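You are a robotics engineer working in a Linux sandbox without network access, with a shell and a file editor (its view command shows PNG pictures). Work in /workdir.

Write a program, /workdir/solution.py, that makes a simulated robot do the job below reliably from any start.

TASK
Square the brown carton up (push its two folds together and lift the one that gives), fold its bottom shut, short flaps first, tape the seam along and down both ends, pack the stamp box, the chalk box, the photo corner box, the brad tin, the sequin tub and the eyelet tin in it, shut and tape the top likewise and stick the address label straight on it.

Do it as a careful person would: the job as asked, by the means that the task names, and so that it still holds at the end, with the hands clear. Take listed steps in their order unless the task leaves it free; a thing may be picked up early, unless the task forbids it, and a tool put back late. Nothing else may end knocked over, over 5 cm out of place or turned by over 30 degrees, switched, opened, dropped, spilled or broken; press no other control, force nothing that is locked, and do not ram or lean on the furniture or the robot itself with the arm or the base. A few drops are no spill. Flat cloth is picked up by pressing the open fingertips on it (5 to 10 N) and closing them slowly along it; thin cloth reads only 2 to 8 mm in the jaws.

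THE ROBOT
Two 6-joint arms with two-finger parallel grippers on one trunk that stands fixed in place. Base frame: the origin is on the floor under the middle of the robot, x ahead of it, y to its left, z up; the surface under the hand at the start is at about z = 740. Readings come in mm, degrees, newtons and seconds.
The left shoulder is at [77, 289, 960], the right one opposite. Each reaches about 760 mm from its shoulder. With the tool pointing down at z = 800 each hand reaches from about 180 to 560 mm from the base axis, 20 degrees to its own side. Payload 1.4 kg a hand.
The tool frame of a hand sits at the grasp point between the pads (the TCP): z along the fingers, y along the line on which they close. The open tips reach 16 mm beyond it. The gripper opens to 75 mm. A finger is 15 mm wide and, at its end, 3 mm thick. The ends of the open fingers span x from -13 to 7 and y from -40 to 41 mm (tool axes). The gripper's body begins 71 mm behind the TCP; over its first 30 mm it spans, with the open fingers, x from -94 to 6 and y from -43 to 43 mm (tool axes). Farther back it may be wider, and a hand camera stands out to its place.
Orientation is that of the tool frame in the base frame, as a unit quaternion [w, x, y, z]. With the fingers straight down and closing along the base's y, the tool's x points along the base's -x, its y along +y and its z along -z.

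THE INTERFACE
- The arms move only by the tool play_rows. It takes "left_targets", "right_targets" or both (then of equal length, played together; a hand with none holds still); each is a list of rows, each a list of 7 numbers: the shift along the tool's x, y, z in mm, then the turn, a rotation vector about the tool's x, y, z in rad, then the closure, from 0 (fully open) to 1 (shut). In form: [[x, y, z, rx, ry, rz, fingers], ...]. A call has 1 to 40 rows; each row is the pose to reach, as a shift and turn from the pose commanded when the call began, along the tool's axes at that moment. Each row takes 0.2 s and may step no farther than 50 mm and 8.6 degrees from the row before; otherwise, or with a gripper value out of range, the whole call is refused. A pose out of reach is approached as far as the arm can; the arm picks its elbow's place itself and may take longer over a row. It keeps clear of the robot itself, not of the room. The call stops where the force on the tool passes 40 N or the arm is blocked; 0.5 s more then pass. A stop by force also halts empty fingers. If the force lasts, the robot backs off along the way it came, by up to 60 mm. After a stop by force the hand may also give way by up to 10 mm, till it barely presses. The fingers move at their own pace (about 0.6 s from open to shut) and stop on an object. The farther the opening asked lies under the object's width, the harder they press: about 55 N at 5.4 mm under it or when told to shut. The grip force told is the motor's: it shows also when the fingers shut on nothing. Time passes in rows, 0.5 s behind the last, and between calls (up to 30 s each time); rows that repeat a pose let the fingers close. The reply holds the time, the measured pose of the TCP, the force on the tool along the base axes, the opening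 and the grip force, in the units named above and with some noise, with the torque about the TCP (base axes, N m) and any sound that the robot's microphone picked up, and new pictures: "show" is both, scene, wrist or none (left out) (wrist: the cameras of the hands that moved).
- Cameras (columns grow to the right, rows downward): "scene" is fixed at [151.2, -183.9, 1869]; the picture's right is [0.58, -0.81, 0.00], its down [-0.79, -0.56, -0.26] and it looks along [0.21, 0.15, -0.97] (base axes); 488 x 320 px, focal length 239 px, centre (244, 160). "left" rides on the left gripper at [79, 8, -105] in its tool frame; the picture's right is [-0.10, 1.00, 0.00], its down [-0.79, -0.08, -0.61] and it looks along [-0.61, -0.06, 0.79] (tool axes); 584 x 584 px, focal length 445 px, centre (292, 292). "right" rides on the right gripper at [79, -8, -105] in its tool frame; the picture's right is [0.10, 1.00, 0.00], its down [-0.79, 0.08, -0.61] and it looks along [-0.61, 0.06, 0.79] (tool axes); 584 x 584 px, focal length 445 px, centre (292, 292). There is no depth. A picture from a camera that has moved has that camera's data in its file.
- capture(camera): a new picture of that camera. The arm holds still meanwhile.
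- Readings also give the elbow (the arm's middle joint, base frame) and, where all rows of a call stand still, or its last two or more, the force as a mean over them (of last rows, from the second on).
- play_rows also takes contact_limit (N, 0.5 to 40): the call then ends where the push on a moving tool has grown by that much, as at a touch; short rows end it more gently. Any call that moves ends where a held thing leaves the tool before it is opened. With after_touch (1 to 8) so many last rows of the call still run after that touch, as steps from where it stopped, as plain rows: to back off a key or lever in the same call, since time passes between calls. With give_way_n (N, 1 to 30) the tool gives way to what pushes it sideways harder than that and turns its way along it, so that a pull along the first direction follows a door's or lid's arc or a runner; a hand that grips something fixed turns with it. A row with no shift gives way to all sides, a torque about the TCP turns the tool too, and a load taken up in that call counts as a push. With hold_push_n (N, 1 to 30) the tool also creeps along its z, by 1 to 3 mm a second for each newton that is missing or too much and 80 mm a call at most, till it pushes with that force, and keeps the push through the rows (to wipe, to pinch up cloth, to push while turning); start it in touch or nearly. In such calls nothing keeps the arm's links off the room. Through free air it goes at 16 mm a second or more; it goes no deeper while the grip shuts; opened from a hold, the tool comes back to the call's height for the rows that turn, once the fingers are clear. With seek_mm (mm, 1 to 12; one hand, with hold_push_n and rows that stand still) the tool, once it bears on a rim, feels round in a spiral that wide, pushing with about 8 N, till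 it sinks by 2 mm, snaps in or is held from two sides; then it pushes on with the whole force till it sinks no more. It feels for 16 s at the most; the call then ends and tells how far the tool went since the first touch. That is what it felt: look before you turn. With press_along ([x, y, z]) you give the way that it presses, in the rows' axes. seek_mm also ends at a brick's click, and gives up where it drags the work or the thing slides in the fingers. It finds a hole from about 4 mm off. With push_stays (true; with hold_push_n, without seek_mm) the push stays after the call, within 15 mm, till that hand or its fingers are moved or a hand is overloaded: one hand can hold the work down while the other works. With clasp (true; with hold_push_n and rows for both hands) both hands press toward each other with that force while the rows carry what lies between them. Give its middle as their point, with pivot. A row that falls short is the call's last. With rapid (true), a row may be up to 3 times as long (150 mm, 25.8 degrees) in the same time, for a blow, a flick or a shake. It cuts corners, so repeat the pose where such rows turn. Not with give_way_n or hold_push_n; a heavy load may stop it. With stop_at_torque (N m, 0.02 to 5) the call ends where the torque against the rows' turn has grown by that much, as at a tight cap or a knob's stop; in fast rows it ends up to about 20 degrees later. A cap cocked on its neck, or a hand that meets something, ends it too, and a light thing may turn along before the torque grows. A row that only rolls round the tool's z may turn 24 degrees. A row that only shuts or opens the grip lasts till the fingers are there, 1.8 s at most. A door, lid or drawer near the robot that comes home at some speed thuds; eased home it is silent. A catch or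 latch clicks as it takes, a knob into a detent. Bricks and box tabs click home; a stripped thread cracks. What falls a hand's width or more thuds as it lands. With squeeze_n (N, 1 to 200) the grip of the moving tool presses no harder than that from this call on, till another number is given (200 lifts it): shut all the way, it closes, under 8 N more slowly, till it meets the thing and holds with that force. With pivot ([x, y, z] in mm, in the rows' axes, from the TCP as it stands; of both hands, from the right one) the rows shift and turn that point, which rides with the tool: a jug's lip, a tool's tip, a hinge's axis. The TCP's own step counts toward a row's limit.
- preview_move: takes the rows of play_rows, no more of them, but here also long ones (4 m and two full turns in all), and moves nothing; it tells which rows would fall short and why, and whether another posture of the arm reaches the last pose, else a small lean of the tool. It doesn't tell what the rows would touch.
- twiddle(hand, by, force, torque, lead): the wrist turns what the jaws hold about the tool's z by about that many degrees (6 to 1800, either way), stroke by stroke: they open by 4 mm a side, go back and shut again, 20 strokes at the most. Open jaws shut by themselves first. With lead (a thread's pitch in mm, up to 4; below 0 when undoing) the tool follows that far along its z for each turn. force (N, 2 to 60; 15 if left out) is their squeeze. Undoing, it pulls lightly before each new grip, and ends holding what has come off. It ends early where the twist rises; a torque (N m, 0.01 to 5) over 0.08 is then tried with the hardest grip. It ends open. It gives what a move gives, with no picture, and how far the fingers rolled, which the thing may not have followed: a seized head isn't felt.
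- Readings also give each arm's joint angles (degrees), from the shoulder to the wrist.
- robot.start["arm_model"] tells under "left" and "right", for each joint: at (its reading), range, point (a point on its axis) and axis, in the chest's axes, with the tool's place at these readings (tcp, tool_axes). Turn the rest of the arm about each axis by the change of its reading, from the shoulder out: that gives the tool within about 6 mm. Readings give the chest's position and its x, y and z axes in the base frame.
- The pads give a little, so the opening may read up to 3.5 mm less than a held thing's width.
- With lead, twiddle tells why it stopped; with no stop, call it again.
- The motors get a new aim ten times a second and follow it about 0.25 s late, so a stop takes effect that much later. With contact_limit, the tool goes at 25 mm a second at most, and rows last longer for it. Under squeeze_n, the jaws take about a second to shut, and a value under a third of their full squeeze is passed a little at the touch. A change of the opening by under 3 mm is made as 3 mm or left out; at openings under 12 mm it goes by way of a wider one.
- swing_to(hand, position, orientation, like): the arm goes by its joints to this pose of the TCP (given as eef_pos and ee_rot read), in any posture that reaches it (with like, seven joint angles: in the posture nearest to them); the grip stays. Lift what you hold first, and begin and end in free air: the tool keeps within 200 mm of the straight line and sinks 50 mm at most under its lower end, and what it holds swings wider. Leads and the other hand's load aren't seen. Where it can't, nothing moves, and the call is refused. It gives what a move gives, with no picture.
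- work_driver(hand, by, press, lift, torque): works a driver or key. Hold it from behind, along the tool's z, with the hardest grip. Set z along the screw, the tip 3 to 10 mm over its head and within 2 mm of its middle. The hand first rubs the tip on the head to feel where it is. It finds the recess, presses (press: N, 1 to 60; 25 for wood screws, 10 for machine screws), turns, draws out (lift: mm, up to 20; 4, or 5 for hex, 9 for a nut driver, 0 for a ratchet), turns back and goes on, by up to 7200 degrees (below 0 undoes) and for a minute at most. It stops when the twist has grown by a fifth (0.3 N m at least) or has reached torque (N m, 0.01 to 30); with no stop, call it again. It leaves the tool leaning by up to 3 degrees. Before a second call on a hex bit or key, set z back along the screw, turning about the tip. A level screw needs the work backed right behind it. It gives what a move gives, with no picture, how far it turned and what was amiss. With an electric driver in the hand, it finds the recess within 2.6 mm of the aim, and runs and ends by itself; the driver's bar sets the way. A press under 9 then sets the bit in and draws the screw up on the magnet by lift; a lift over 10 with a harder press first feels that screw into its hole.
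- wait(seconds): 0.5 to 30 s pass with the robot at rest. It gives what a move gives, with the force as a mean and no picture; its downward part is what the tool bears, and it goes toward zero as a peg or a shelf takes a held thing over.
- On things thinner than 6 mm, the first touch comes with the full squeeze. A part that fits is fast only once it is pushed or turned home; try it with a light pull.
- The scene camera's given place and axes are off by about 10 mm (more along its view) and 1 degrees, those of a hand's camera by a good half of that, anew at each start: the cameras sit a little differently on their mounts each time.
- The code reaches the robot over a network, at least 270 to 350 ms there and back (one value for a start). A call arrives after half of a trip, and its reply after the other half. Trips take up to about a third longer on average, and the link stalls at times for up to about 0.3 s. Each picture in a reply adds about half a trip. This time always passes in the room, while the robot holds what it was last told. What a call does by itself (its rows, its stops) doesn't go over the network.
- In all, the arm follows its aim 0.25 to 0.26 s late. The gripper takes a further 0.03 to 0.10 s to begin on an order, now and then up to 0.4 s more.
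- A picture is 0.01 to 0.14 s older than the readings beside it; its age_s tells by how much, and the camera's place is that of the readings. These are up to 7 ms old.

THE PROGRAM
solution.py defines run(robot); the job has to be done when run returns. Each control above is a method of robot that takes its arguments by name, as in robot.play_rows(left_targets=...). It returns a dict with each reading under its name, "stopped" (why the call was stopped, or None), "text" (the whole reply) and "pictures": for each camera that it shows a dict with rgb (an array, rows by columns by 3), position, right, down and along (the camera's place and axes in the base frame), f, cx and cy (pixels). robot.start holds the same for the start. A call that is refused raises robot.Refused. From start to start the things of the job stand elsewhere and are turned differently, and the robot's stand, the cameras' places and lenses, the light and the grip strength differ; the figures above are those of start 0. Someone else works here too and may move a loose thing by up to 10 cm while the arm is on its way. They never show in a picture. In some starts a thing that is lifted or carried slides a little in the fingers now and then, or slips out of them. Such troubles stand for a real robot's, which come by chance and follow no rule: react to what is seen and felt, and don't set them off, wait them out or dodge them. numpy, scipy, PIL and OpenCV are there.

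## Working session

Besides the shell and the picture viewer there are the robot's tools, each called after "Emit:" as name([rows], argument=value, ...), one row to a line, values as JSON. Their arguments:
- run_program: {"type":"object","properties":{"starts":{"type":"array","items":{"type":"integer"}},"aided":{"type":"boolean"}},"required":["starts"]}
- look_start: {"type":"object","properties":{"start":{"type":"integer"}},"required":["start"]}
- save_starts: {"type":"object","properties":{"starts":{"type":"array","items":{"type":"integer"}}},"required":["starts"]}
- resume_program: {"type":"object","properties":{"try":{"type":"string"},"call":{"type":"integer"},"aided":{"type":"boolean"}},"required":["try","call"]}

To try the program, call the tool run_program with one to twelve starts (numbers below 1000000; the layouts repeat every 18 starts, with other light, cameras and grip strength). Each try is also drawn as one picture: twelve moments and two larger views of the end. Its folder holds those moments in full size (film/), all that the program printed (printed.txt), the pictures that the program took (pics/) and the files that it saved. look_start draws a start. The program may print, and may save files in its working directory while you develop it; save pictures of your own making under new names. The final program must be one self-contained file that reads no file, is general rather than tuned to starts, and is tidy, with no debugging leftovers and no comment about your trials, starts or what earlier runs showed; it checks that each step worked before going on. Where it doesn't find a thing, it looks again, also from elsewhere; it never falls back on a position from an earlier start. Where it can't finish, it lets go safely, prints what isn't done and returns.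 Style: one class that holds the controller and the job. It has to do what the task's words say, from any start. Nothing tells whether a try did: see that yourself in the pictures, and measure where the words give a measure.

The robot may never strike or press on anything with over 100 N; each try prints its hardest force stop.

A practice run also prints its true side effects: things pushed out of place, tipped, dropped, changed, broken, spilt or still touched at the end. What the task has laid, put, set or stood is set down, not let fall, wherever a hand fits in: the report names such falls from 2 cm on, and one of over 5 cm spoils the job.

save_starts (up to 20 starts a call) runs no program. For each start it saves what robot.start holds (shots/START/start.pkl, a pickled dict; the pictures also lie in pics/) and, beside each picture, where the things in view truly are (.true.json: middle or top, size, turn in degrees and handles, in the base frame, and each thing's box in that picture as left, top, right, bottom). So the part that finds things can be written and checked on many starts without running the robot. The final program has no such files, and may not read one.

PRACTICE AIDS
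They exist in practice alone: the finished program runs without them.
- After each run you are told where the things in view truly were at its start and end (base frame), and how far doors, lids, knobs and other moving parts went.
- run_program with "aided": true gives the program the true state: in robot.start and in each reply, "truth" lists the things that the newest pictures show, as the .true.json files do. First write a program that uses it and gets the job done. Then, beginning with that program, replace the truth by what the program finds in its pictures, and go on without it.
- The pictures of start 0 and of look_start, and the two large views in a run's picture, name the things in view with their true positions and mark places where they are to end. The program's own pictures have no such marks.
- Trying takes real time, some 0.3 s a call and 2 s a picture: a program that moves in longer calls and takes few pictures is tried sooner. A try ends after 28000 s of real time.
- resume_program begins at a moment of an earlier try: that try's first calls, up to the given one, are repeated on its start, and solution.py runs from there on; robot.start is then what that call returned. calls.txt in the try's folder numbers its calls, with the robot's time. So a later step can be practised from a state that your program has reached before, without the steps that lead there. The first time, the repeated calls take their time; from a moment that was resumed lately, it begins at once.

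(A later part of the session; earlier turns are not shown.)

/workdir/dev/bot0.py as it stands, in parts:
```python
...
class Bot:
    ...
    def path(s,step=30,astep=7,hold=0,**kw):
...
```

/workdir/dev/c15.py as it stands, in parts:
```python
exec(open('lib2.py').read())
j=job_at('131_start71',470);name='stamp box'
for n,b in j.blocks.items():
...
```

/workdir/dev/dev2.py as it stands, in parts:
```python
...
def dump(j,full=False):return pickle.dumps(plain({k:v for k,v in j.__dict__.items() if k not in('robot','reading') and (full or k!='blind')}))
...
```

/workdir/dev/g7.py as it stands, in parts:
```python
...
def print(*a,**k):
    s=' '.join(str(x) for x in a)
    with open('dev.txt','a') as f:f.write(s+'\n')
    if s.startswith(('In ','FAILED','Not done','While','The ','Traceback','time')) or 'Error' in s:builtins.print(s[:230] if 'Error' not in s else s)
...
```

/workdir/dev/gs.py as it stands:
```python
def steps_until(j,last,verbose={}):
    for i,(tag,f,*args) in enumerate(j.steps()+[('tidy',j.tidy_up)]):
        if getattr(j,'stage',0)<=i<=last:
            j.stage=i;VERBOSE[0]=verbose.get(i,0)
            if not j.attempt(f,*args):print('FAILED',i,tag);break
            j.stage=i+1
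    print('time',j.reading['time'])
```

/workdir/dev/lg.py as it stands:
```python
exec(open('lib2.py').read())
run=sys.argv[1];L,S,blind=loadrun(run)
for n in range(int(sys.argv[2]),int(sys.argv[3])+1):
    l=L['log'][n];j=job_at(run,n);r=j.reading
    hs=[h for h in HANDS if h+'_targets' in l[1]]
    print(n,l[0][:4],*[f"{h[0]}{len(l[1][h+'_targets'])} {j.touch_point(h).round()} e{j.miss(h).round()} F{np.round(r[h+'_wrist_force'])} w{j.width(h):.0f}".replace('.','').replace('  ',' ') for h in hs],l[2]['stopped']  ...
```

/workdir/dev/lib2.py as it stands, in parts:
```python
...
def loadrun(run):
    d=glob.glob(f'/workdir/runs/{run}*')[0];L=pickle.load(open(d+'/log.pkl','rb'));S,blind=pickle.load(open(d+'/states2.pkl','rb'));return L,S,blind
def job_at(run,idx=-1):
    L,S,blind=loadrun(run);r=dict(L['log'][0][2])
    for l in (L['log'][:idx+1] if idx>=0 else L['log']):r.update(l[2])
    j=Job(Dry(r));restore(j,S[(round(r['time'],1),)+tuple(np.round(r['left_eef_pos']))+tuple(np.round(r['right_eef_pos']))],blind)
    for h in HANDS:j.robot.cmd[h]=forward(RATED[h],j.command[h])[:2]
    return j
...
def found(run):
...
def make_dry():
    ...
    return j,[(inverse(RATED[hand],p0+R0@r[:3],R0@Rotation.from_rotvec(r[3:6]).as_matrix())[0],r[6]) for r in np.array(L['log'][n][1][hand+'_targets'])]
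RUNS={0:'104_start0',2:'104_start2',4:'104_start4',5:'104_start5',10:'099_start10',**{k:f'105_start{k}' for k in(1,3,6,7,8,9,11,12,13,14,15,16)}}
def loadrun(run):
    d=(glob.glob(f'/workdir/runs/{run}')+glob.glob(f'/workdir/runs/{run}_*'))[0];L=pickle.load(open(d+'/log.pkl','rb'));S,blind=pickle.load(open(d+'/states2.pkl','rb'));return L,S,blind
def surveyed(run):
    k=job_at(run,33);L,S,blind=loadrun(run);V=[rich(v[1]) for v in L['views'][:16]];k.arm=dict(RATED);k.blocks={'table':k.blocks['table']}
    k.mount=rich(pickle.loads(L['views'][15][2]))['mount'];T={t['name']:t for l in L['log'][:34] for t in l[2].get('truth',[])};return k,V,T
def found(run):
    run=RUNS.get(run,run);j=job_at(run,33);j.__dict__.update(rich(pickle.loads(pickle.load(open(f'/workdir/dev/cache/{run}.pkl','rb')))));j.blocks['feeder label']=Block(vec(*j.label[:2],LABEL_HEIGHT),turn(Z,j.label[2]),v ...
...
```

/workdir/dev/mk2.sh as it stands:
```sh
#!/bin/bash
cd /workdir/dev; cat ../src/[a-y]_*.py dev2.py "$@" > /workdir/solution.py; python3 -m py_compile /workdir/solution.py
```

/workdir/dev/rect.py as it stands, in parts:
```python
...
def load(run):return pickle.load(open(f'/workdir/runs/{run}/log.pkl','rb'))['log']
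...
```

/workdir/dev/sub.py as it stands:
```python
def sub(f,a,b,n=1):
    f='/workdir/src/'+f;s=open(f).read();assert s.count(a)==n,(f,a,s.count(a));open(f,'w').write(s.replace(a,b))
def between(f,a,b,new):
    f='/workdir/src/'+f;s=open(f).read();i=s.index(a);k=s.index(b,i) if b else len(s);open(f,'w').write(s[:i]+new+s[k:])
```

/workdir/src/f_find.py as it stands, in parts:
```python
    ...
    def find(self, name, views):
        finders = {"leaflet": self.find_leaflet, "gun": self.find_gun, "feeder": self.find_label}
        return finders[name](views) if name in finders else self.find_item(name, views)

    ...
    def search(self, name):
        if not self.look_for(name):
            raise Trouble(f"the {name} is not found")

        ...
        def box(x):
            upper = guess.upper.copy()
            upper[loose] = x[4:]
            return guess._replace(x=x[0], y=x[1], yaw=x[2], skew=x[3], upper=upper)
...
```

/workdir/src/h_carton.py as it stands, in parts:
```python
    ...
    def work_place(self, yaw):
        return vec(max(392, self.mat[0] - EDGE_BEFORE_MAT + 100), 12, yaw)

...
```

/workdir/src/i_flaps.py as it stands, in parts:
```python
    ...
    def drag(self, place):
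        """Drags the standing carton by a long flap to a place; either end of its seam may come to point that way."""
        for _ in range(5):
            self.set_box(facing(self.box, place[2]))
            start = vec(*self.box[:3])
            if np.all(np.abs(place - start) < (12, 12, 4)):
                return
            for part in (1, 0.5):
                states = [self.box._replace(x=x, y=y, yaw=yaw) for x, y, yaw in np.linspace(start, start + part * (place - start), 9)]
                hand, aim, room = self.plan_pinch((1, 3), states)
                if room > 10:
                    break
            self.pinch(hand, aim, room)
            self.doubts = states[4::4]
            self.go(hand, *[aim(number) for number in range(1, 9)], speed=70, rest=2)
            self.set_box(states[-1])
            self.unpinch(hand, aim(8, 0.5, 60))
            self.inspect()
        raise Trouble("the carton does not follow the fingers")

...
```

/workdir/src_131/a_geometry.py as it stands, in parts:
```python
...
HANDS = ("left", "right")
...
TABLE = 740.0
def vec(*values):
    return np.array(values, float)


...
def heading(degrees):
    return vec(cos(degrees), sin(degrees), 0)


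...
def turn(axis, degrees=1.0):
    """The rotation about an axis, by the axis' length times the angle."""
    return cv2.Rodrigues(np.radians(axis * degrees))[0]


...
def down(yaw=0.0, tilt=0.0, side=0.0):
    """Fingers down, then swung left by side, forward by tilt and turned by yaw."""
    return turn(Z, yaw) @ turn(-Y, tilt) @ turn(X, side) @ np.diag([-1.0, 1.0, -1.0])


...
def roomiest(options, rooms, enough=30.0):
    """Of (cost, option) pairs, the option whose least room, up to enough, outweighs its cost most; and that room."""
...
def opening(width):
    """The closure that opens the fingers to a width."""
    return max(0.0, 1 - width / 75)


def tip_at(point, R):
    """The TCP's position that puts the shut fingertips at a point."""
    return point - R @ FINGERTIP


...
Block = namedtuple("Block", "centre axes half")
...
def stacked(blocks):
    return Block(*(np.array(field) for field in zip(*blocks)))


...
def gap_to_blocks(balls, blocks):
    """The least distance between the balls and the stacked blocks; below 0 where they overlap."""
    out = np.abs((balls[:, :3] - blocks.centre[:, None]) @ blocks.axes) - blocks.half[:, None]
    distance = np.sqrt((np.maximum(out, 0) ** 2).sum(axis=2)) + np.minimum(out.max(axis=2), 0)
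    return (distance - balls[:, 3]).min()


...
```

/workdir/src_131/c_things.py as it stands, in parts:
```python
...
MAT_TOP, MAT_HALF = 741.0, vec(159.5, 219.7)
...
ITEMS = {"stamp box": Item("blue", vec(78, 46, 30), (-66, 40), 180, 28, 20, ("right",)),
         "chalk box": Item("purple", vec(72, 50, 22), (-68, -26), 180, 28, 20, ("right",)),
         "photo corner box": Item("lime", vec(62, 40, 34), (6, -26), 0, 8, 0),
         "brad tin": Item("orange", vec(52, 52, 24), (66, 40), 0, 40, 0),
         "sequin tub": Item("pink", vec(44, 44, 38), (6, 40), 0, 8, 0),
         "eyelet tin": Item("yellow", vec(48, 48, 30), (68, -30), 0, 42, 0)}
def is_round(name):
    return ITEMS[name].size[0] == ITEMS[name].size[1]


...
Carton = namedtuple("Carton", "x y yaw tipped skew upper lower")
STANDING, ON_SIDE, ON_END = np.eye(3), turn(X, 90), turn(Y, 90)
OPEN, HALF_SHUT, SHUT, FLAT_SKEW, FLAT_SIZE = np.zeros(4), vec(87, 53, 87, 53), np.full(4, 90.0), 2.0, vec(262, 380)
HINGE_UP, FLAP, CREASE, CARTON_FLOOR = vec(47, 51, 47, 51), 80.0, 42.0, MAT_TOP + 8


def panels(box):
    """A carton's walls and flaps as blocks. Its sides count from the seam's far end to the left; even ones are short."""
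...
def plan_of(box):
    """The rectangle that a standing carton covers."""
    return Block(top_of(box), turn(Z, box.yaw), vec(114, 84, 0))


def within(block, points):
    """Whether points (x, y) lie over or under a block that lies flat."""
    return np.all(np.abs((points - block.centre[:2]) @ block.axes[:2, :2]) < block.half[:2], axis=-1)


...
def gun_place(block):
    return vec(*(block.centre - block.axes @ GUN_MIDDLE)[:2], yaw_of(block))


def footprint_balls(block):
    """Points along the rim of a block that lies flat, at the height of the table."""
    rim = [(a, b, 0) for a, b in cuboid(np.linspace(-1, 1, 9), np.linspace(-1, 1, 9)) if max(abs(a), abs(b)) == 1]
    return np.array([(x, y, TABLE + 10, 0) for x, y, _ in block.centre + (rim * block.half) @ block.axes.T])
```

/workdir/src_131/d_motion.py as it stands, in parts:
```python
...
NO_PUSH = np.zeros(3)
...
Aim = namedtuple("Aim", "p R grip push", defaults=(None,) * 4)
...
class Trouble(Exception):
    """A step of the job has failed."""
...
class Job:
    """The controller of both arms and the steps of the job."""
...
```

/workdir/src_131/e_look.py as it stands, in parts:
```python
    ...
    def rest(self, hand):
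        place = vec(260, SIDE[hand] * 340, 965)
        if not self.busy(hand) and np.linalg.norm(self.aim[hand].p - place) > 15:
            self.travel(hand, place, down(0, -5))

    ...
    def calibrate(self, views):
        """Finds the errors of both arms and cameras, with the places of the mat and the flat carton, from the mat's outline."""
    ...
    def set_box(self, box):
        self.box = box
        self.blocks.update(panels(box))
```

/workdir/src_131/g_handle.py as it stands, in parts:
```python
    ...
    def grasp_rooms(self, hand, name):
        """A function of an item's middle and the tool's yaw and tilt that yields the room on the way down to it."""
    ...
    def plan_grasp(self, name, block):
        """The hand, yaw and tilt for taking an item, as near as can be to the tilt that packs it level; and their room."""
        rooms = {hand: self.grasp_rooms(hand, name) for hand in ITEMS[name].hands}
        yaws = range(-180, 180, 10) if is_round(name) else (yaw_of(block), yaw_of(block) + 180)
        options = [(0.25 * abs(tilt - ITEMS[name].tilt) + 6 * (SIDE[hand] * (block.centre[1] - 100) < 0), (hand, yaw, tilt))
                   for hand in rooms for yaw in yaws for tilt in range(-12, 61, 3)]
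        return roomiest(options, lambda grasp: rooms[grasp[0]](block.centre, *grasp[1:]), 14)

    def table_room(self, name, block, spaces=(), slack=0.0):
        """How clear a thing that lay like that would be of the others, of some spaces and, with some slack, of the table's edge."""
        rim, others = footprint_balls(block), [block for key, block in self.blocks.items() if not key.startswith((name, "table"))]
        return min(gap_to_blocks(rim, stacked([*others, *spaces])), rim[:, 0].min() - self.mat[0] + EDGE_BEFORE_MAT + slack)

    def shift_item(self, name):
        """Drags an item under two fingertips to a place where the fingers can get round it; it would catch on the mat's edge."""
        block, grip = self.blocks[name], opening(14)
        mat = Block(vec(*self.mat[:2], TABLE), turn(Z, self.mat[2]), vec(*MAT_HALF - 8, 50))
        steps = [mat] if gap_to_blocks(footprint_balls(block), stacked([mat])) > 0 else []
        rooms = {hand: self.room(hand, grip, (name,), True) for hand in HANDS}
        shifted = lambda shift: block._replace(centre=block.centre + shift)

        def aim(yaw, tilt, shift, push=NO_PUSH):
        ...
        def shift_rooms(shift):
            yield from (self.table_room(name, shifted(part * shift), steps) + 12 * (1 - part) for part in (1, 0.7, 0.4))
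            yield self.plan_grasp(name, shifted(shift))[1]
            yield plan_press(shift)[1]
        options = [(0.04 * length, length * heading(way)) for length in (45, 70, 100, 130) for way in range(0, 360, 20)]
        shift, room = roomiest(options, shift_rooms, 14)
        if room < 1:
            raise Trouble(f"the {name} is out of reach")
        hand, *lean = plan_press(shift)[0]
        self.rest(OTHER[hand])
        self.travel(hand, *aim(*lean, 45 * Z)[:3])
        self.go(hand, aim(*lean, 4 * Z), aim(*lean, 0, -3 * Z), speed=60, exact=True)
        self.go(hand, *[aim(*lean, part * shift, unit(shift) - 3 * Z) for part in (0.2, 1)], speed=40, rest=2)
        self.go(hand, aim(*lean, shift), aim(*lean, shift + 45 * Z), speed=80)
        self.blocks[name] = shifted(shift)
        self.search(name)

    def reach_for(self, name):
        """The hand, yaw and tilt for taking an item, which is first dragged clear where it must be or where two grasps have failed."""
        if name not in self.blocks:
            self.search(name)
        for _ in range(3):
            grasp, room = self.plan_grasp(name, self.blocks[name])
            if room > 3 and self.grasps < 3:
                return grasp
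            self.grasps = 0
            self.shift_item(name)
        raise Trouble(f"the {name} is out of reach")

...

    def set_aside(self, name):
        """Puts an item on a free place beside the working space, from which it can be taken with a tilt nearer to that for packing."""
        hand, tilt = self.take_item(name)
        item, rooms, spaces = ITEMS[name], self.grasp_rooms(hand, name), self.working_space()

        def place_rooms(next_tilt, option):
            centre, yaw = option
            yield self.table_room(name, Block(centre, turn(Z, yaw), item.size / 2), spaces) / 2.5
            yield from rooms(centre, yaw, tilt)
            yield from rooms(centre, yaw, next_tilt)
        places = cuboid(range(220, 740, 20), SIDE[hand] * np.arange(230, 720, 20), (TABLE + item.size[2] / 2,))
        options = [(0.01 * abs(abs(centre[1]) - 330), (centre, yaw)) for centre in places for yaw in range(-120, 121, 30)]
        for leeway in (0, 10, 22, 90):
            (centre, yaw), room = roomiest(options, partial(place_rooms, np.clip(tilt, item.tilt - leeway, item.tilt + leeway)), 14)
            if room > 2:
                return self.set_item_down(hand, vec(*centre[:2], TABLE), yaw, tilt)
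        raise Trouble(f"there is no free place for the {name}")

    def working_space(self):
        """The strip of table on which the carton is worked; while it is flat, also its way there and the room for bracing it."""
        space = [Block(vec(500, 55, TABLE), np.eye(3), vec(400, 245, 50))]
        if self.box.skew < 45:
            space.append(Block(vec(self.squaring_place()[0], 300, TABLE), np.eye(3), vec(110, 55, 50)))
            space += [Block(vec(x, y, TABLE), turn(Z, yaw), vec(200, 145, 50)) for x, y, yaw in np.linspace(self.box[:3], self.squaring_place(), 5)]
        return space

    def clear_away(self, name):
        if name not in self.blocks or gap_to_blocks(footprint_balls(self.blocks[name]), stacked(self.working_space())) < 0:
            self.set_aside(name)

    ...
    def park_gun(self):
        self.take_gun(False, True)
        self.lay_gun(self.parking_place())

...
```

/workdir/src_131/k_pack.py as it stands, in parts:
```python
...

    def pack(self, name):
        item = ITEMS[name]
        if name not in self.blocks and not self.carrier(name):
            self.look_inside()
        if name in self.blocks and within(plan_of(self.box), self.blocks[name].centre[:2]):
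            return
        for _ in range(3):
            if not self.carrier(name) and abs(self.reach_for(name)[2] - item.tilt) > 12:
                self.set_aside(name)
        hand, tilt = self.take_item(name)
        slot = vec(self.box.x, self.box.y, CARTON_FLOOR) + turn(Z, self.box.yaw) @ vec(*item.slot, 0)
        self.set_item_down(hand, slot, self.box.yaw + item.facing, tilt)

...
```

```bash
cd /workdir/dev; python - <<'EOF'
from sub import *
sub('c_things.py',"""CARTON_FLOOR = vec(47, 51, 47, 51), 80.0, 42.0, MAT_TOP + 8
""","""CARTON_FLOOR = vec(47, 51, 47, 51), 80.0, 42.0, MAT_TOP + 8
# How far folding the long flaps pushes the carton, along and across its seam.
FOLDING_DRIFT = vec(4, -4, 0)
""")
between('g_handle.py',"    def shift_item(self, name):","        hand, *lean = plan_press(shift)[0]",'''    def make_way(self, name):
        """Sets aside the nearest of an item's neighbours that a hand can take, and tells whether there was one."""
        block = self.blocks[name]
        apart = {other: np.linalg.norm(self.blocks[other].centre - block.centre) for other in ITEMS if other in self.blocks and other != name}
        for other in sorted(apart, key=apart.get):
            if apart[other] < 190 and not self.is_packed(other) and self.plan_grasp(other, self.blocks[other])[1] > 8:
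                self.set_aside(other, block._replace(half=vec(170, 170, 50)))
                return True
        return False

    def shift_item(self, name):
        """Drags an item under two fingertips to a place where the fingers can get round it, if possible not up the mat's edge."""
        block, grip = self.blocks[name], opening(14)
        mat = Block(vec(*self.mat[:2], TABLE), turn(Z, self.mat[2]), vec(*MAT_HALF - 8, 50))
        edges = [mat] if gap_to_blocks(footprint_balls(block), stacked([mat])) > 0 else []
        rooms = {hand: self.room(hand, grip, (name,), True) for hand in HANDS}
        shifted = lambda shift: block._replace(centre=block.centre + shift)

        def aim(yaw, tilt, shift, push=NO_PUSH):
            return Aim(tip_at(block.centre + block.half[2] * Z + shift, down(yaw, tilt)), down(yaw, tilt), grip, push)

        def plan_press(shift):
            options = [(0.1 * abs(tilt), (hand, yaw, tilt)) for hand in HANDS for yaw in range(-120, 121, 20) for tilt in range(-40, 46, 5)]
            return roomiest(options, lambda way: (rooms[way[0]](*aim(*way[1:], at)) for at in (0, shift, 45 * Z, shift + 45 * Z)), 14)

        def shift_rooms(spaces, shift):
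            yield from (self.table_room(name, shifted(part * shift), spaces) + 12 * (1 - part) for part in (1, 0.7, 0.4))
            yield self.plan_grasp(name, shifted(shift))[1]
            yield plan_press(shift)[1]
        options = [(0.04 * length, length * heading(way)) for length in (45, 70, 100, 130) for way in range(0, 360, 20)]
        shift, room = roomiest(options, partial(shift_rooms, edges), 14)
        if room < 1:
            if self.make_way(name):
                return
            shift, room = roomiest(options, partial(shift_rooms, []), 14)
        if room < 1:
            raise Trouble(f"the {name} is out of reach")
''')
sub('g_handle.py',"""        for _ in range(3):
            grasp, room = self.plan_grasp""","""        for _ in range(5):
            grasp, room = self.plan_grasp""")
sub('g_handle.py',"def set_aside(self, name):","def set_aside(self, name, *spaces):")
sub('g_handle.py','"""Puts an item on a free place beside the working space, from','"""Puts an item on a free place outside the working space and any others, from')
sub('g_handle.py',"self.grasp_rooms(hand, name), self.working_space()\n","self.grasp_rooms(hand, name), [*spaces, *self.working_space()]\n")
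sub('k_pack.py',"""    def pack(self, name):""","""    def is_packed(self, name):
        return name in self.blocks and self.box.lower[1] > 45 and within(plan_of(self.box), self.blocks[name].centre[:2])

    def pack(self, name):""")
sub('k_pack.py',"if name in self.blocks and within(plan_of(self.box), self.blocks[name].centre[:2]):\n            return","if self.is_packed(name):\n            return")
EOF
cat t2.py; grep -n "def roomiest" -A22 ../src/a_geometry.py; ls cache; cat > c22.py <<'EOF'
exec(open('lib2.py').read())
import os
if not os.path.exists('cache/131_start71.pkl'):
    j=job_at('131_start71',33);L,S,blind=loadrun('131_start71')
    k,V,T=surveyed('131_start71');k.calibrate(V);print([k.find(n,V) for n in('leaflet','feeder','gun',*ITEMS)]);k.gun_home=gun_place(k.blocks['gun']);pickle.dump(dump(k),open('cache/131_start71.pkl','wb'))
RUNS[17]='131_start71'
for k in range(18):
    j=found(k);print(k,j.mat.round(),' '.join(f"({j.blocks[n].centre[0]:.0f},{j.blocks[n].centre[1]:.0f})" for n in ITEMS),'box',np.round(j.box[:3]),'gun',j.gun_home.round(),'lab',j.label.round())
EOF
OMP_NUM_THREADS=1 python c22.py | sed 's/\. */ /g'; sed -i "s/^RUNS={0:'104_start0',/RUNS={17:'131_start71',0:'104_start0',/" lib2.py
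```

```text
exec(open('lib2.py').read())
J=[(r,found(int(r))) for r in sys.argv[3:]];make_dry();a,b=int(sys.argv[1]),int(sys.argv[2])
Job.pinch.__globals__['DRY']=1;_w=Job.width;Job.width=lambda j,h:max(_w(j,h),3)
def srch(j,n):pass
Job.search=srch;Job.heard=lambda j,s:True
_pt=Job.plan_taping
def pt(j,s,l):
    _c=climb;R=[]
    def c(*a):r=_c(*a);R.append(r[1]);return r
    globals()['climb']=c
    try:x=_pt(j,s,l)
    finally:globals()['climb']=_c
    if 1:NOTE.append(f'tape{x.round()} r{max(R):.0f}'.replace('.','').replace('  ',' '))
    return x
Job.plan_taping=pt
for nm in('shift_item','set_aside'):
    def w(f,nm=nm):
        def g(j,n):NOTE.append(nm[:5]+':'+n[:2]);return f(j,n)
        return g
    setattr(Job,nm,w(getattr(Job,nm)))
_rm=roomiest
def roomiest(o,r,*a):
    import inspect
    x=_rm(o,r,*a)
    if inspect.stack()[1].function=='hold_flaps':NOTE.append(f'press{x[0]}r{x[1]:.0f}')
    return x
_pl=Job.plan_label
def pl(j):o=_pl(j);NOTE.append(f'label{o}');return o
Job.plan_label=pl
import os
if os.environ.get('TR'):TRACE.append(float(os.environ['TR']))
for r,j in J:
    NOTE=[];t0=time.time()
    for i,(tag,f,*args) in enumerate(j.steps()+[('gun',j.tidy_up)]):
        if i==0:continue
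        fn=f'cache/dry{r}_{i}.pkl'
        if i<a:continue
        if i==a and a>1:
            st,rd,cmd,q=pickle.load(open(fn,'rb'));j.__dict__.update(rich(pickle.loads(st)));j.reading=rd;j.robot.r=dict(rd);j.robot.cmd=cmd;j.robot.q=q
        pickle.dump((dump(j),{k:v for k,v in j.reading.items() if k not in('pictures','arm_model')},j.robot.cmd,j.robot.q),open(fn,'wb'))
        if i>b:break
        AUD.clear()
        try:f(*args);e=''
        except Trouble as x:
            e=' TROUBLE '+str(x)+str([t.name for t in traceback.extract_tb(x.__traceback__)][1:-2])
        low={k[:5]:round(v) for k,v in AUD.items() if v<(1 if k=='joint' else 4 if k in ITEMS or k in('gun','feeder') else 8) and not(args and k==args[0]) and not(k=='gun' and 'gun' in f.__name__+tag or k=='gun' and 'tap' in tag) and not(k=='feeder' and 'label' in tag)}
        if low or e:NOTE.append(f"<{i} {f.__name__[:12]} {low or ''}{e}>".replace("'",''))
        if e:break
    print(r,*NOTE,f"{j.reading['time']:.0f}s cpu{time.time()-t0:.0f}",flush=True)
    for k in {str(t[0]) for t in TRACE[1:]}:print('    ',k,min([t[1:] for t in TRACE[1:] if str(t[0])==k]))
    del TRACE[1:]
95:def roomiest(options, rooms, enough=30.0):
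96-    """Of (cost, option) pairs, the option whose least room, up to enough, outweighs its cost most; and that room."""
97-    best, top, best_room = None, -np.inf, -np.inf
98-    for cost, option in sorted(options, key=lambda pair: pair[0]):
99-        least, worth = enough, enough - cost
100-        for room in rooms(option) if worth > top else ():
101-            least = min(least, room)
102-            worth = min(least, 6 * least - 20) - cost
103-            if worth <= top:
104-                break
105-        if worth > top:
106-            best, top, best_room = option, worth, least
107-    return best, best_room
108-
109-
110-def settle(misses, start, leeway, scales):
111-    """Parameters that shrink the misses, with ever less regard for far ones, each within its leeway of the start."""
112-    x = start = np.array(start, float)
113-    stiffness = 1 / np.array(leeway, float) ** 2
114-    for scale in scales:
115-        miss = misses(x)
116-        slopes = np.array([(misses(x + 0.01 * step) - miss) / 0.01 for step in np.eye(len(x))])
117-        weighted = slopes / (1 + (miss / scale) ** 2) ** 2
099_start10.pkl
104_start0.pkl
104_start2.pkl
104_start4.pkl
104_start5.pkl
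105_start1.pkl
105_start11.pkl
105_start12.pkl
105_start13.pkl
105_start14.pkl
105_start15.pkl
105_start16.pkl
105_start3.pkl
105_start6.pkl
105_start7.pkl
105_start8.pkl
105_start9.pkl
cal0.pkl
cal1.pkl
cal10.pkl
cal11.pkl
cal12.pkl
cal13.pkl
cal14.pkl
cal15.pkl
cal16.pkl
cal2.pkl
cal3.pkl
cal4.pkl
cal5.pkl
cal6.pkl
cal7.pkl
cal8.pkl
cal9.pkl
dry0_1.pkl
dry0_10.pkl
dry0_11.pkl
dry0_12.pkl
dry0_13.pkl
dry0_14.pkl
dry0_15.pkl
dry0_16.pkl
dry0_17.pkl
dry0_18.pkl
dry0_19.pkl
dry0_2.pkl
dry0_20.pkl
dry0_21.pkl
dry0_22.pkl
dry0_23.pkl
dry0_24.pkl
dry0_25.pkl
dry0_26.pkl
dry0_27.pkl
dry0_3.pkl
dry0_4.pkl
dry0_5.pkl
dry0_6.pkl
dry0_7.pkl
dry0_8.pkl
dry0_9.pkl
dry10_1.pkl
dry10_10.pkl
dry10_11.pkl
dry10_12.pkl
dry10_13.pkl
dry10_14.pkl
dry10_15.pkl
dry10_16.pkl
dry10_17.pkl
dry10_18.pkl
dry10_19.pkl
dry10_2.pkl
dry10_20.pkl
dry10_21.pkl
dry10_22.pkl
dry10_23.pkl
dry10_24.pkl
dry10_25.pkl
dry10_26.pkl
dry10_27.pkl
dry10_3.pkl
dry10_4.pkl
dry10_5.pkl
dry10_6.pkl
dry10_7.pkl
dry10_8.pkl
dry10_9.pkl
dry11_1.pkl
dry11_10.pkl
dry11_11.pkl
dry11_12.pkl
dry11_13.pkl
dry11_14.pkl
dry11_15.pkl
dry11_16.pkl
dry11_17.pkl
dry11_18.pkl
dry11_19.pkl
dry11_2.pkl
dry11_20.pkl
dry11_21.pkl
dry11_22.pkl
dry11_23.pkl
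dry11_24.pkl
dry11_25.pkl
dry11_26.pkl
dry11_27.pkl
dry11_3.pkl
dry11_4.pkl
dry11_5.pkl
dry11_6.pkl
dry11_7.pkl
dry11_8.pkl
dry11_9.pkl
dry12_1.pkl
dry12_10.pkl
dry12_11.pkl
dry12_12.pkl
dry12_13.pkl
dry12_14.pkl
dry12_15.pkl
dry12_16.pkl
dry12_17.pkl
dry12_18.pkl
dry12_19.pkl
dry12_2.pkl
dry12_20.pkl
dry12_21.pkl
dry12_22.pkl
dry12_23.pkl
dry12_24.pkl
dry12_25.pkl
dry12_26.pkl
dry12_27.pkl
dry12_3.pkl
dry12_4.pkl
dry12_5.pkl
dry12_6.pkl
dry12_7.pkl
dry12_8.pkl
dry12_9.pkl
dry13_1.pkl
dry13_10.pkl
dry13_11.pkl
dry13_12.pkl
dry13_13.pkl
dry13_14.pkl
dry13_15.pkl
dry13_16.pkl
dry13_17.pkl
dry13_18.pkl
dry13_19.pkl
dry13_2.pkl
dry13_20.pkl
dry13_21.pkl
dry13_22.pkl
dry13_23.pkl
dry13_24.pkl
dry13_25.pkl
dry13_26.pkl
dry13_27.pkl
dry13_3.pkl
dry13_4.pkl
dry13_5.pkl
dry13_6.pkl
dry13_7.pkl
dry13_8.pkl
dry13_9.pkl
dry14_1.pkl
dry14_10.pkl
dry14_11.pkl
dry14_12.pkl
dry14_13.pkl
dry14_14.pkl
dry14_15.pkl
dry14_16.pkl
dry14_17.pkl
dry14_18.pkl
dry14_19.pkl
dry14_2.pkl
dry14_20.pkl
dry14_21.pkl
dry14_22.pkl
dry14_23.pkl
dry14_24.pkl
dry14_25.pkl
dry14_26.pkl
dry14_27.pkl
dry14_3.pkl
dry14_4.pkl
dry14_5.pkl
dry14_6.pkl
dry14_7.pkl
dry14_8.pkl
dry14_9.pkl
dry15_1.pkl
dry15_10.pkl
dry15_11.pkl
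dry15_12.pkl
dry15_13.pkl
dry15_14.pkl
dry15_15.pkl
dry15_16.pkl
dry15_17.pkl
dry15_18.pkl
dry15_19.pkl
dry15_2.pkl
dry15_20.pkl
dry15_21.pkl
dry15_22.pkl
dry15_23.pkl
dry15_24.pkl
dry15_25.pkl
dry15_26.pkl
dry15_27.pkl
dry15_3.pkl
dry15_4.pkl
dry15_5.pkl
dry15_6.pkl
dry15_7.pkl
dry15_8.pkl
dry15_9.pkl
dry16_1.pkl
dry16_10.pkl
dry16_11.pkl
dry16_12.pkl
dry16_13.pkl
dry16_14.pkl
dry16_15.pkl
dry16_16.pkl
dry16_17.pkl
dry16_18.pkl
dry16_19.pkl
dry16_2.pkl
dry16_20.pkl
dry16_21.pkl
dry16_22.pkl
dry16_23.pkl
dry16_24.pkl
dry16_25.pkl
dry16_26.pkl
dry16_27.pkl
dry16_3.pkl
dry16_4.pkl
dry16_5.pkl
dry16_6.pkl
dry16_7.pkl
dry16_8.pkl
dry16_9.pkl
dry1_1.pkl
dry1_10.pkl
dry1_11.pkl
dry1_12.pkl
dry1_13.pkl
dry1_14.pkl
dry1_15.pkl
dry1_16.pkl
dry1_17.pkl
dry1_18.pkl
dry1_19.pkl
dry1_2.pkl
dry1_20.pkl
dry1_21.pkl
dry1_22.pkl
dry1_23.pkl
dry1_24.pkl
dry1_25.pkl
dry1_26.pkl
dry1_27.pkl
dry1_3.pkl
dry1_4.pkl
dry1_5.pkl
dry1_6.pkl
dry1_7.pkl
dry1_8.pkl
dry1_9.pkl
dry2_1.pkl
dry2_10.pkl
dry2_11.pkl
dry2_12.pkl
dry2_13.pkl
dry2_14.pkl
dry2_15.pkl
dry2_16.pkl
dry2_17.pkl
dry2_18.pkl
dry2_19.pkl
dry2_2.pkl
dry2_20.pkl
dry2_21.pkl
dry2_22.pkl
dry2_23.pkl
dry2_24.pkl
dry2_25.pkl
dry2_26.pkl
dry2_27.pkl
dry2_3.pkl
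dry2_4.pkl
dry2_5.pkl
dry2_6.pkl
dry2_7.pkl
dry2_8.pkl
dry2_9.pkl
dry3_1.pkl
dry3_10.pkl
dry3_11.pkl
dry3_12.pkl
dry3_13.pkl
dry3_14.pkl
dry3_15.pkl
dry3_16.pkl
dry3_17.pkl
dry3_18.pkl
dry3_19.pkl
dry3_2.pkl
dry3_20.pkl
dry3_21.pkl
dry3_22.pkl
dry3_23.pkl
dry3_24.pkl
dry3_25.pkl
dry3_26.pkl
dry3_27.pkl
dry3_3.pkl
dry3_4.pkl
dry3_5.pkl
dry3_6.pkl
dry3_7.pkl
dry3_8.pkl
dry3_9.pkl
dry4_1.pkl
dry4_10.pkl
dry4_11.pkl
dry4_12.pkl
dry4_13.pkl
dry4_14.pkl
dry4_15.pkl
dry4_16.pkl
dry4_17.pkl
dry4_18.pkl
dry4_19.pkl
dry4_2.pkl
dry4_20.pkl
dry4_21.pkl
dry4_22.pkl
dry4_23.pkl
dry4_24.pkl
dry4_25.pkl
dry4_26.pkl
dry4_27.pkl
dry4_3.pkl
dry4_4.pkl
dry4_5.pkl
dry4_6.pkl
dry4_7.pkl
dry4_8.pkl
dry4_9.pkl
dry5_1.pkl
dry5_10.pkl
dry5_11.pkl
dry5_12.pkl
dry5_13.pkl
dry5_14.pkl
dry5_15.pkl
dry5_16.pkl
dry5_17.pkl
dry5_18.pkl
dry5_19.pkl
dry5_2.pkl
dry5_20.pkl
dry5_21.pkl
dry5_22.pkl
dry5_23.pkl
dry5_24.pkl
dry5_25.pkl
dry5_26.pkl
dry5_27.pkl
dry5_3.pkl
dry5_4.pkl
dry5_5.pkl
dry5_6.pkl
dry5_7.pkl
dry5_8.pkl
dry5_9.pkl
dry6_1.pkl
dry6_10.pkl
dry6_11.pkl
dry6_12.pkl
dry6_13.pkl
dry6_14.pkl
dry6_15.pkl
dry6_16.pkl
dry6_17.pkl
dry6_18.pkl
dry6_19.pkl
dry6_2.pkl
dry6_20.pkl
dry6_21.pkl
dry6_22.pkl
dry6_23.pkl
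dry6_24.pkl
dry6_25.pkl
dry6_26.pkl
dry6_27.pkl
dry6_3.pkl
dry6_4.pkl
dry6_5.pkl
dry6_6.pkl
dry6_7.pkl
dry6_8.pkl
dry6_9.pkl
dry7_1.pkl
dry7_10.pkl
dry7_11.pkl
dry7_12.pkl
dry7_13.pkl
dry7_14.pkl
dry7_15.pkl
dry7_16.pkl
dry7_17.pkl
dry7_18.pkl
dry7_19.pkl
dry7_2.pkl
dry7_20.pkl
dry7_21.pkl
dry7_22.pkl
dry7_23.pkl
dry7_24.pkl
dry7_25.pkl
dry7_26.pkl
dry7_27.pkl
dry7_3.pkl
dry7_4.pkl
dry7_5.pkl
dry7_6.pkl
dry7_7.pkl
dry7_8.pkl
dry7_9.pkl
dry8_1.pkl
dry8_10.pkl
dry8_11.pkl
dry8_12.pkl
dry8_13.pkl
dry8_14.pkl
dry8_15.pkl
dry8_16.pkl
dry8_17.pkl
dry8_18.pkl
dry8_19.pkl
dry8_2.pkl
dry8_20.pkl
dry8_21.pkl
dry8_22.pkl
dry8_23.pkl
dry8_24.pkl
dry8_25.pkl
dry8_26.pkl
dry8_27.pkl
dry8_3.pkl
dry8_4.pkl
dry8_5.pkl
dry8_6.pkl
dry8_7.pkl
dry8_8.pkl
dry8_9.pkl
dry9_1.pkl
dry9_10.pkl
dry9_11.pkl
dry9_12.pkl
dry9_13.pkl
dry9_14.pkl
dry9_15.pkl
dry9_16.pkl
dry9_17.pkl
dry9_18.pkl
dry9_19.pkl
dry9_2.pkl
dry9_20.pkl
dry9_21.pkl
dry9_22.pkl
dry9_23.pkl
dry9_24.pkl
dry9_25.pkl
dry9_26.pkl
dry9_27.pkl
dry9_3.pkl
dry9_4.pkl
dry9_5.pkl
dry9_6.pkl
dry9_7.pkl
dry9_8.pkl
dry9_9.pkl
sc.pkl
[np True_, np True_, True, np True_, np True_, np True_, np True_, np True_, np True_]
0 [373 40 0 ] (251,-226) (396,-221) (528,-193) (315,-394) (612,-235) (591,503) box [351 30 -78 ] gun [300 311 1 ] lab [ 482 -379 30 ]
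1 [323 -11 -0 ] (217,-314) (356,-281) (495,-303) (345,-385) (359,-472) (540,437) box [323 -12 -90 ] gun [253 254 0 ] lab [ 443 -409 -0 ]
2 [323 -10 0 ] (202,-379) (491,-150) (264,-285) (212,-497) (469,-331) (495,423) box [ 297 -52 -100 ] gun [310 268 4 ] lab [ 411 -467 21 ]
3 [371 40 0 ] (387,-346) (582,-211) (288,-281) (240,-439) (328,-455) (634,382) box [305 34 -80 ] gun [306 310 19 ] lab [ 485 -400 2 ]
4 [472 90 -0 ] (366,-372) (536,-198) (647,14) (494,-380) (462,-173) (568,548) box [426 40 -91 ] gun [377 373 8 ] lab [ 597 -331 -2 ]
5 [424 -60 0 ] (374,-325) (335,-432) (588,2) (458,-379) (598,-254) (670,259) box [ 370 -57 -101 ] gun [328 212 1 ] lab [ 616 -448 -4 ]
6 [424 39 0 ] (369,-230) (330,-415) (530,-207) (526,-469) (436,-360) (667,333) box [423 36 -80 ] gun [329 367 -18 ] lab [ 594 -345 11 ]
7 [472 90 -0 ] (367,-194) (532,-211) (679,-207) (347,-331) (489,-299) (710,353) box [487 61 -74 ] gun [391 392 1 ] lab [ 643 -325 -19 ]
8 [473 40 0 ] (331,-221) (404,-310) (496,-489) (404,-416) (532,-311) (692,492) box [ 475 10 -107 ] gun [418 337 -10 ] lab [ 705 -276 -16 ]
9 [373 -10 -0 ] (274,-290) (351,-326) (438,-253) (439,-333) (422,-429) (540,437) box [394 -5 -52 ] gun [306 285 -6 ] lab [ 550 -319 -17 ]
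10 [423 40 0 ] (291,-210) (453,-221) (446,-448) (598,-246) (317,-399) (584,460) box [424 40 -90 ] gun [353 305 0 ] lab [ 544 -358 0 ]
11 [372 -10 -0 ] (252,-267) (397,-474) (281,-367) (263,-500) (381,-296) (540,409) box [443 -33 -90 ] gun [302 255 0 ] lab [ 483 -343 6 ]
12 [473 91 -0 ] (349,-275) (346,-365) (443,-244) (475,-356) (549,-240) (673,567) box [ 494 14 -117 ] gun [418 392 -8 ] lab [ 648 -305 12 ]
13 [424 88 0 ] (331,-158) (489,-170) (361,-385) (372,-291) (597,-204) (622,487) box [424 88 -90 ] gun [353 352 0 ] lab [ 547 -309 0 ]
14 [523 41 -0 ] (441,-290) (472,-188) (578,-194) (370,-447) (524,-338) (692,460) box [ 473 43 -101 ] gun [437 318 -2 ] lab [ 608 -375 -1 ]
15 [523 -10 0 ] (413,-397) (635,-282) (493,-283) (481,-532) (560,-464) (630,436) box [486 -41 -79 ] gun [500 293 -4 ] lab [ 684 -430 16 ]
16 [424 -10 -0 ] (301,-273) (407,-262) (628,-280) (381,-421) (597,-182) (599,393) box [430 -20 -99 ] gun [365 246 3 ] lab [ 501 -451 -34 ]
17 [322 -9 -0 ] (211,-265) (274,-506) (484,21) (322,-374) (410,-235) (515,446) box [322 -10 -90 ] gun [253 256 -0 ] lab [ 441 -407 0 ]
```

```bash
cd /workdir/dev; sed -i 's/def g(j,n):NOTE.append(nm\[:5\]+.:.+n\[:2\]);return f(j,n)/def g(j,n,*a):NOTE.append(nm[:5]+":"+n[:2]);return f(j,n,*a)/; s/NOTE.append(f.tape{x.round()} r{max(R):.0f}./NOTE.append(f"tape{x[0].round()} r{x[3]:.0f}"/' t2.py; export OMP_NUM_THREADS=1; (python t2.py 1 27 17 1 8 > /tmp/t2a.txt 2>&1 &) ; python lg.py 131_start54 46 52 | cut -c1-330; python lg.py 131_start55 628 632 | cut -c1-330;  python lg.py 131_start69 922 926 | cut -c1-330; python lg.py 131_start63 129 134 | cut -c1-330
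```

```text
46 play l20 [350 725 820] e[-0 0 -0] F[-7 -6 -3] w22 
47 play l6 [359 742 795] e[ 8 15 23] F[ 2 -1 3] w22 
48 play l2 [366 522 747] e[ 9 16 4] F[0 0 8] w22 
49 play l6 [366 520 741] e[0 0 0] F[-1 -2 0] w52 stopped in row 1 (left hand): the force on the tool passed its limit at 40 N (the readings are from after the stop); the commanded pose is now the measured one
50 play l2 [366 520 740] e[0 0 0] F[-1 -2 -1] w60 r2 [ 261 -339 950] e[0 0 0] F[-1 -0 -1] w75 
51 play l6 [368 520 741] e[2 0 1] F[-0 -1 0] w75 
52 play l6 [363 551 774] e[-3 -4 -2] F[-3 -4 -1] w75 
628 play r5 [ 386 -414 818] e[-0 -0 0] F[-5 1 4] w45 
629 play r6 [ 405 -406 814] e[-0 2 -1] F[-6 2 4] w45 
630 play r6 [ 414 -411 830] e[0 0 0] F[ 2 -1 1] w0 stopped in row 1 (right hand): the force on the tool passed its limit at 40 N (the readings are from after the stop); the commanded pose is now the measured one
631 play r24 [ 343 -403 908] e[-3 5 -7] F[ 3 1 -6] w0 
632 play r19 [409  9 958] e[ 0 0 -0] F[-0 -1 6] w0 
922 play r5 [ 629 -448 818] e[-0 -0 -0] F[-6 2 4] w45 
923 play r6 [ 649 -437 814] e[-1 1 -1] F[-8 1 4] w45 
924 play r6 [ 651 -437 821] e[ 0 0 -0] F[-0 1 0] w0 stopped in row 2 (right hand): the force on the tool passed its limit at 40 N (the readings are from after the stop); the commanded pose is now the measured one
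925 play r24 [ 593 -452 911] e[ 1 3 -4] F[ 8 -2 -5] w0 
926 play r20 [439 -36 952] e[-0 0 0] F[ 6 6 -1] w0 
129 play l4 [398 252 763] e[-0 0 -0] F[0 1 3] w0 r4 [ 403 -144 770] e[-0 0 -0] F[ 1 -1 4] w60 
130 play l5 [398 252 738] e[-2 -0 -4] F[-2 -0 4] w0 r5 [ 402 -144 749] e[-1 0 0] F[-1 0 3] w60 
131 play l7 [397 244 739] e[-3 1 -3] F[ 5 19 -3] w0 r7 [ 414 -125 751] e[11 5 3] F[ -7 -18  2] w61 
132 play l33 [408 249 740] e[0 0 0] F[ 0 1 -0] w0 r33 [412 -85 830] e[-0 0 -0] F[-3 -2 1] w60 stopped in row 23 (left hand): the force on the tool passed its limit at 40 N (the readings are from after the stop); the commanded pose is now the measured one
133 play l2 [408 249 740] e[-0 -0 -0] F[-1 2 -1] w0 r2 [412 -86 830] e[-0 -1 -0] F[-4 -3 -1] w60 
134 play l6 [410 266 789] e[ 3 -2 3] F[ 0 -2 -4] w0 
```

```bash
cd /workdir; cat src/l_label.py
```

```text
    # --------------------------------------------------------------- the label

    @staticmethod
    def label_aim(point, yaw, pitch, swing, roll, grip=1.0):
        """Fingertips at a point, one over the other, on a label that points along a yaw."""
        R = turn(Z, yaw) @ turn(Y, pitch) @ turn(Z, swing) @ frame(X, roll * Y)
        return Aim(tip_at(point, R), R, grip, NO_PUSH)

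    def peeling_aims(self, pitch, swing, roll):
        x, y, yaw = self.label
        lip = vec(x, y, LABEL_HEIGHT) - 33 * heading(yaw)
        return lambda along, up, grip=1.0: self.label_aim(lip + along * heading(yaw) + up * Z, yaw, pitch, swing, roll, grip)

    def laying_aims(self, across, swing, roll):
        middle, yaw = top_of(self.box) + across * heading(self.box.yaw + 90), self.box.yaw
        return lambda along, up, grip=1.0: self.label_aim(middle + along * heading(yaw) + up * Z, yaw, 30, swing, roll, grip)

    def plan_label(self):
        """The pitch for taking the label, the flap to lay it on, and the hand's swing and roll for both."""
        room, over_box = self.room("right", 0.4, ("feeder",), True), self.room("right", 1.0, ("box",), True)

        def rooms(option):
            pitch, across, *hold = option
            peel, lay = self.peeling_aims(pitch, *hold), self.laying_aims(across, *hold)
            yield from (room(*peel(*step)) for step in ((-5, 0), (-45, 0), (-65, 100)))
            yield from (over_box(*lay(*step)) for step in ((-35, 110), (-40, 7), (-100, 30)))
        options = product(range(20, 61, 5), (-35, 35), range(-45, 46, 5), (-1, 1))
        option, room = roomiest([(0.3 * abs(way[0] - 25) + 0.25 * abs(way[2]) + 0.03 * way[1], way) for way in options], rooms, 20)
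        if room < 0:
            raise Trouble("the label is out of reach")
        return option

    def find_laid_label(self):
        """The label's place on the carton's top, or None."""
        top, sheet = top_of(self.box), cuboid(*np.outer(LABEL_HALF, (-1, 1)), (0,))
        starts = [(*(top + across * heading(self.box.yaw + 90))[:2], self.box.yaw) for across in (-35, 35)]
        views = [self.look("left", top, 300, -50, 65)]
        place, quality = self.fit(views, lambda at: placed([sheet], *at, top[2]), starts, (15, 15, 8), ["paper"], ("box",), 60)
        return place if quality > 0.5 else None

    def lay_label(self):
        """Peels the label off the feeder, drapes it along a flap and lets it go while the left hand holds its other end down."""
        self.set_box(facing(self.box, 20))
        self.rest("right")
        if self.find_laid_label() is not None:
            return
        self.rest("left")
        if not self.carrier("label"):
            self.search("feeder")
        pitch, across, *hold = self.plan_label()
        peel, lay = self.peeling_aims(pitch, *hold), self.laying_aims(across, *hold)
        if not self.carrier("label"):
            self.travel("right", *peel(-45, 0, 0.4)[:3])
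            self.go("right", peel(-28, 0, 0.4), speed=60, rest=3, exact=True)
            self.go("right", peel(-6, 0, 0.4), speed=40, rest=3, exact=True)
            short = self.miss("right") @ heading(self.label[2])
            if short < -2.5:
                self.go("right", peel(short - 11, 0, 0.4), speed=30, rest=3)
            with suppress(Trouble):
                self.grip("right", 1.0, squeeze_n=200)
            axes = self.aim["right"].R.T @ turn(Z, self.label[2]) @ turn(Y, pitch)
            self.hold("right", "label", FINGERTIP, axes, LABEL_BALLS, 0.0, np.zeros(3))
            self.go("right", peel(-15, 15), peel(-42, 50), peel(-65, 100), speed=30, rest=3)
        self.travel("right", *lay(-35, 110)[:3])
        self.held["right"] = NOTHING
        self.go("right", lay(-30, 75), speed=50, rest=3, exact=True)
        self.go("right", lay(-26, 55), lay(-33, 35), lay(-39, 18), lay(-40, 7), speed=40, rest=2)
        self.dab(top_of(self.box) + turn(Z, self.box.yaw) @ vec(35, across, 0))
        self.go("right", lay(-40, 9, 0.85), rest=4)
        self.go("right", lay(-60, 8, 0.85), lay(-80, 10, 0.85), lay(-100, 30, 0.85), speed=30, rest=2)
        self.rest("right")
        self.go("left", Aim(push=NO_PUSH), Aim(self.aim["left"].p + 40 * Z), speed=100)

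    def dab(self, point):
        """Presses the left fingertips on a point of the carton's top."""
        room = self.room("left", 0.8, ("box",))
        aim = lambda lean, up, press=0.0: Aim(tip_at(point + up * Z, down(*lean)), down(*lean), 0.8, -press * Z)
        options = [(0.1 * abs(yaw + 40) + 0.2 * abs(tilt - 30), (yaw, tilt)) for yaw in range(-100, 41, 10) for tilt in range(0, 56, 5)]
        lean = roomiest(options, lambda lean: (room(*aim(lean, up)) for up in (0, 30)), 45)[0]
        self.travel("left", *aim(lean, 30)[:3])
        self.go("left", aim(lean, 4), aim(lean, 0, 5), speed=50, rest=3, exact=True)

    def stick_label(self):
        self.lay_label()
        place = self.find_laid_label()
        if place is None:
            raise Trouble("the label is not on the carton")
        for point in placed([cuboid((42, 0, -42), (-20, 20), (0,))], *place, top_of(self.box)[2])[0]:
            self.dab(point)
            self.go("left", Aim(push=NO_PUSH), Aim(self.aim["left"].p + 35 * Z), speed=100)

    def check_label(self):
        place = self.find_laid_label()
        if place is None or abs(wrap(place[2] - self.box.yaw, 180)) > 6:
            raise Trouble("the label is not seen to lie straight")
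```

```bash
cd /workdir/runs; ls 131_start54 | head -20; grep -rhoi "force on the tool passed its limit at [0-9]* N" 1[23]*/calls.txt 1[23]*/printed.txt 2>/dev/null | sort | uniq -c; cd ../dev; python - <<'EOF'
import glob,pickle,re,collections
C=collections.Counter()
for d in sorted(glob.glob('/workdir/runs/1[23]*_start*')):
    try:L=pickle.load(open(d+'/log.pkl','rb'))
    except Exception as e:continue
    for l in L['log']:
        m=re.search(r'passed its limit at (\d+) N',l[2].get('text',''))
        if m:C[int(m[1])]+=1;print(d[14:],m[1],end='; ')
print(C)
EOF
cat /tmp/t2a.txt
```

```text
calls.txt
dev.txt
film
film.png
log.pkl
pics
printed.txt
solution.py
states2.pkl
      3 force on the tool passed its limit at 40 N
123_start13 40; 131_start54 40; 131_start55 40; 131_start63 40; 131_start69 40; Counter({40: 5})
```

```bash
cd /workdir/dev; cat > t3.py <<'EOF'
# random item layouts: clear, then pack (dry)
exec(open('lib2.py').read())
J={k:found(k) for k in range(18)};import copy as cp
rel=[(j.blocks[n].centre[:2]-j.mat[:2]) for j in J.values() for n in list(ITEMS)[:5]]
make_dry();_w=Job.width;Job.width=lambda j,h:max(_w(j,h),3);Job.search=lambda j,n:None
for nm in('shift_item','set_aside','make_way'):
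    def w(f,nm=nm):
        def g(j,n,*a):NOTE.append(nm[:5]+':'+n[:2]);return f(j,n,*a)
        return g
    setattr(Job,nm,w(getattr(Job,nm)))
for seed in range(int(sys.argv[1]),int(sys.argv[2])):
    rg=np.random.default_rng(seed);k=seed%18;j=found(k);NOTE=[];t0=time.time()
    for n in list(ITEMS)[:5]:j.blocks.pop(n)
    for n in list(ITEMS)[:5]:
        for _ in range(500):
            c=j.mat[:2]+rel[rg.integers(len(rel))]+rg.normal(0,25,2)
            b=Block(vec(*c,TABLE+ITEMS[n].size[2]/2),turn(Z,0 if is_round(n) else rg.uniform(-40,40)),ITEMS[n].size/2)
            if j.table_room(n,b)>25 and c[0]>200 and np.hypot(c[0]-60,c[1]+300)<610:break
        j.blocks[n]=b
    P=' '.join(f"({j.blocks[n].centre[0]:.0f},{j.blocks[n].centre[1]:.0f})" for n in ITEMS);e=''
    try:
        j.park_gun()
        for n in ITEMS:j.clear_away(n)
        for h in HANDS:j.rest(h)
        j.set_box(Carton(*j.work_place(-60),STANDING,90.0,OPEN,SHUT));NOTE.append('|')
        for n in ITEMS:j.pack(n)
    except Trouble as x:e='TROUBLE '+str(x)+str([t.name for t in traceback.extract_tb(x.__traceback__)][1:])+P
    print(seed,k,*NOTE,e,f'cpu{time.time()-t0:.0f}',flush=True)
EOF
sleep 200; cat /tmp/t2a.txt
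```

```text
17 <1 park_gun {robot: -14}> set_a:ph tape[385 15 31] r16 <10 fold_short_f {cmd: 2}> <11 fold_long_fl {cmd: -5}> tape[379 17 31] r12 press(0, 25, 90)r30 <12 tape_seam {cmd: 4}> shift:st set_a:st <16 pack {stamp: 3}> <17 pack {chalk: 3}> tape[403 51 40] r3 <22 fold_short_f {cmd: 4}> <23 fold_long_fl {cmd: -6}> tape[397 51 40] r2 press(0, 25, 90)r30 <24 tape_seam {cmd: -8}> label(40, -35, 0, 1) <25 stick_label {feede: -16}> <27 tidy_up {robot: 1}> 1504s cpu98
1 <1 park_gun {robot: -14}> tape[385 10 30] r17 <10 fold_short_f {cmd: 1}> <11 fold_long_fl {cmd: -8}> tape[380 12 30] r15 press(0, 25, 90)r30 <12 tape_seam {cmd: 5}> shift:st tape[405 45 40] r3 <22 fold_short_f {cmd: 1}> <23 fold_long_fl {cmd: -7}> tape[399 46 40] r2 press(0, 25, 90)r30 <24 tape_seam {cmd: -8}> label(40, -35, 0, 1) <25 stick_label {feede: -16}> <27 tidy_up {robot: 1}> 1436s cpu89
```

```bash
cd /workdir/dev; export OMP_NUM_THREADS=1; (nice -n 15 python t3.py 0 54 > /tmp/t3.txt 2>&1 &); ./mk2.sh gs.py g7.py; python -c "import ast;ast.parse(open('/workdir/solution.py').read())"; wc -l ../solution.py
```

```text
2354 ../solution.py
```

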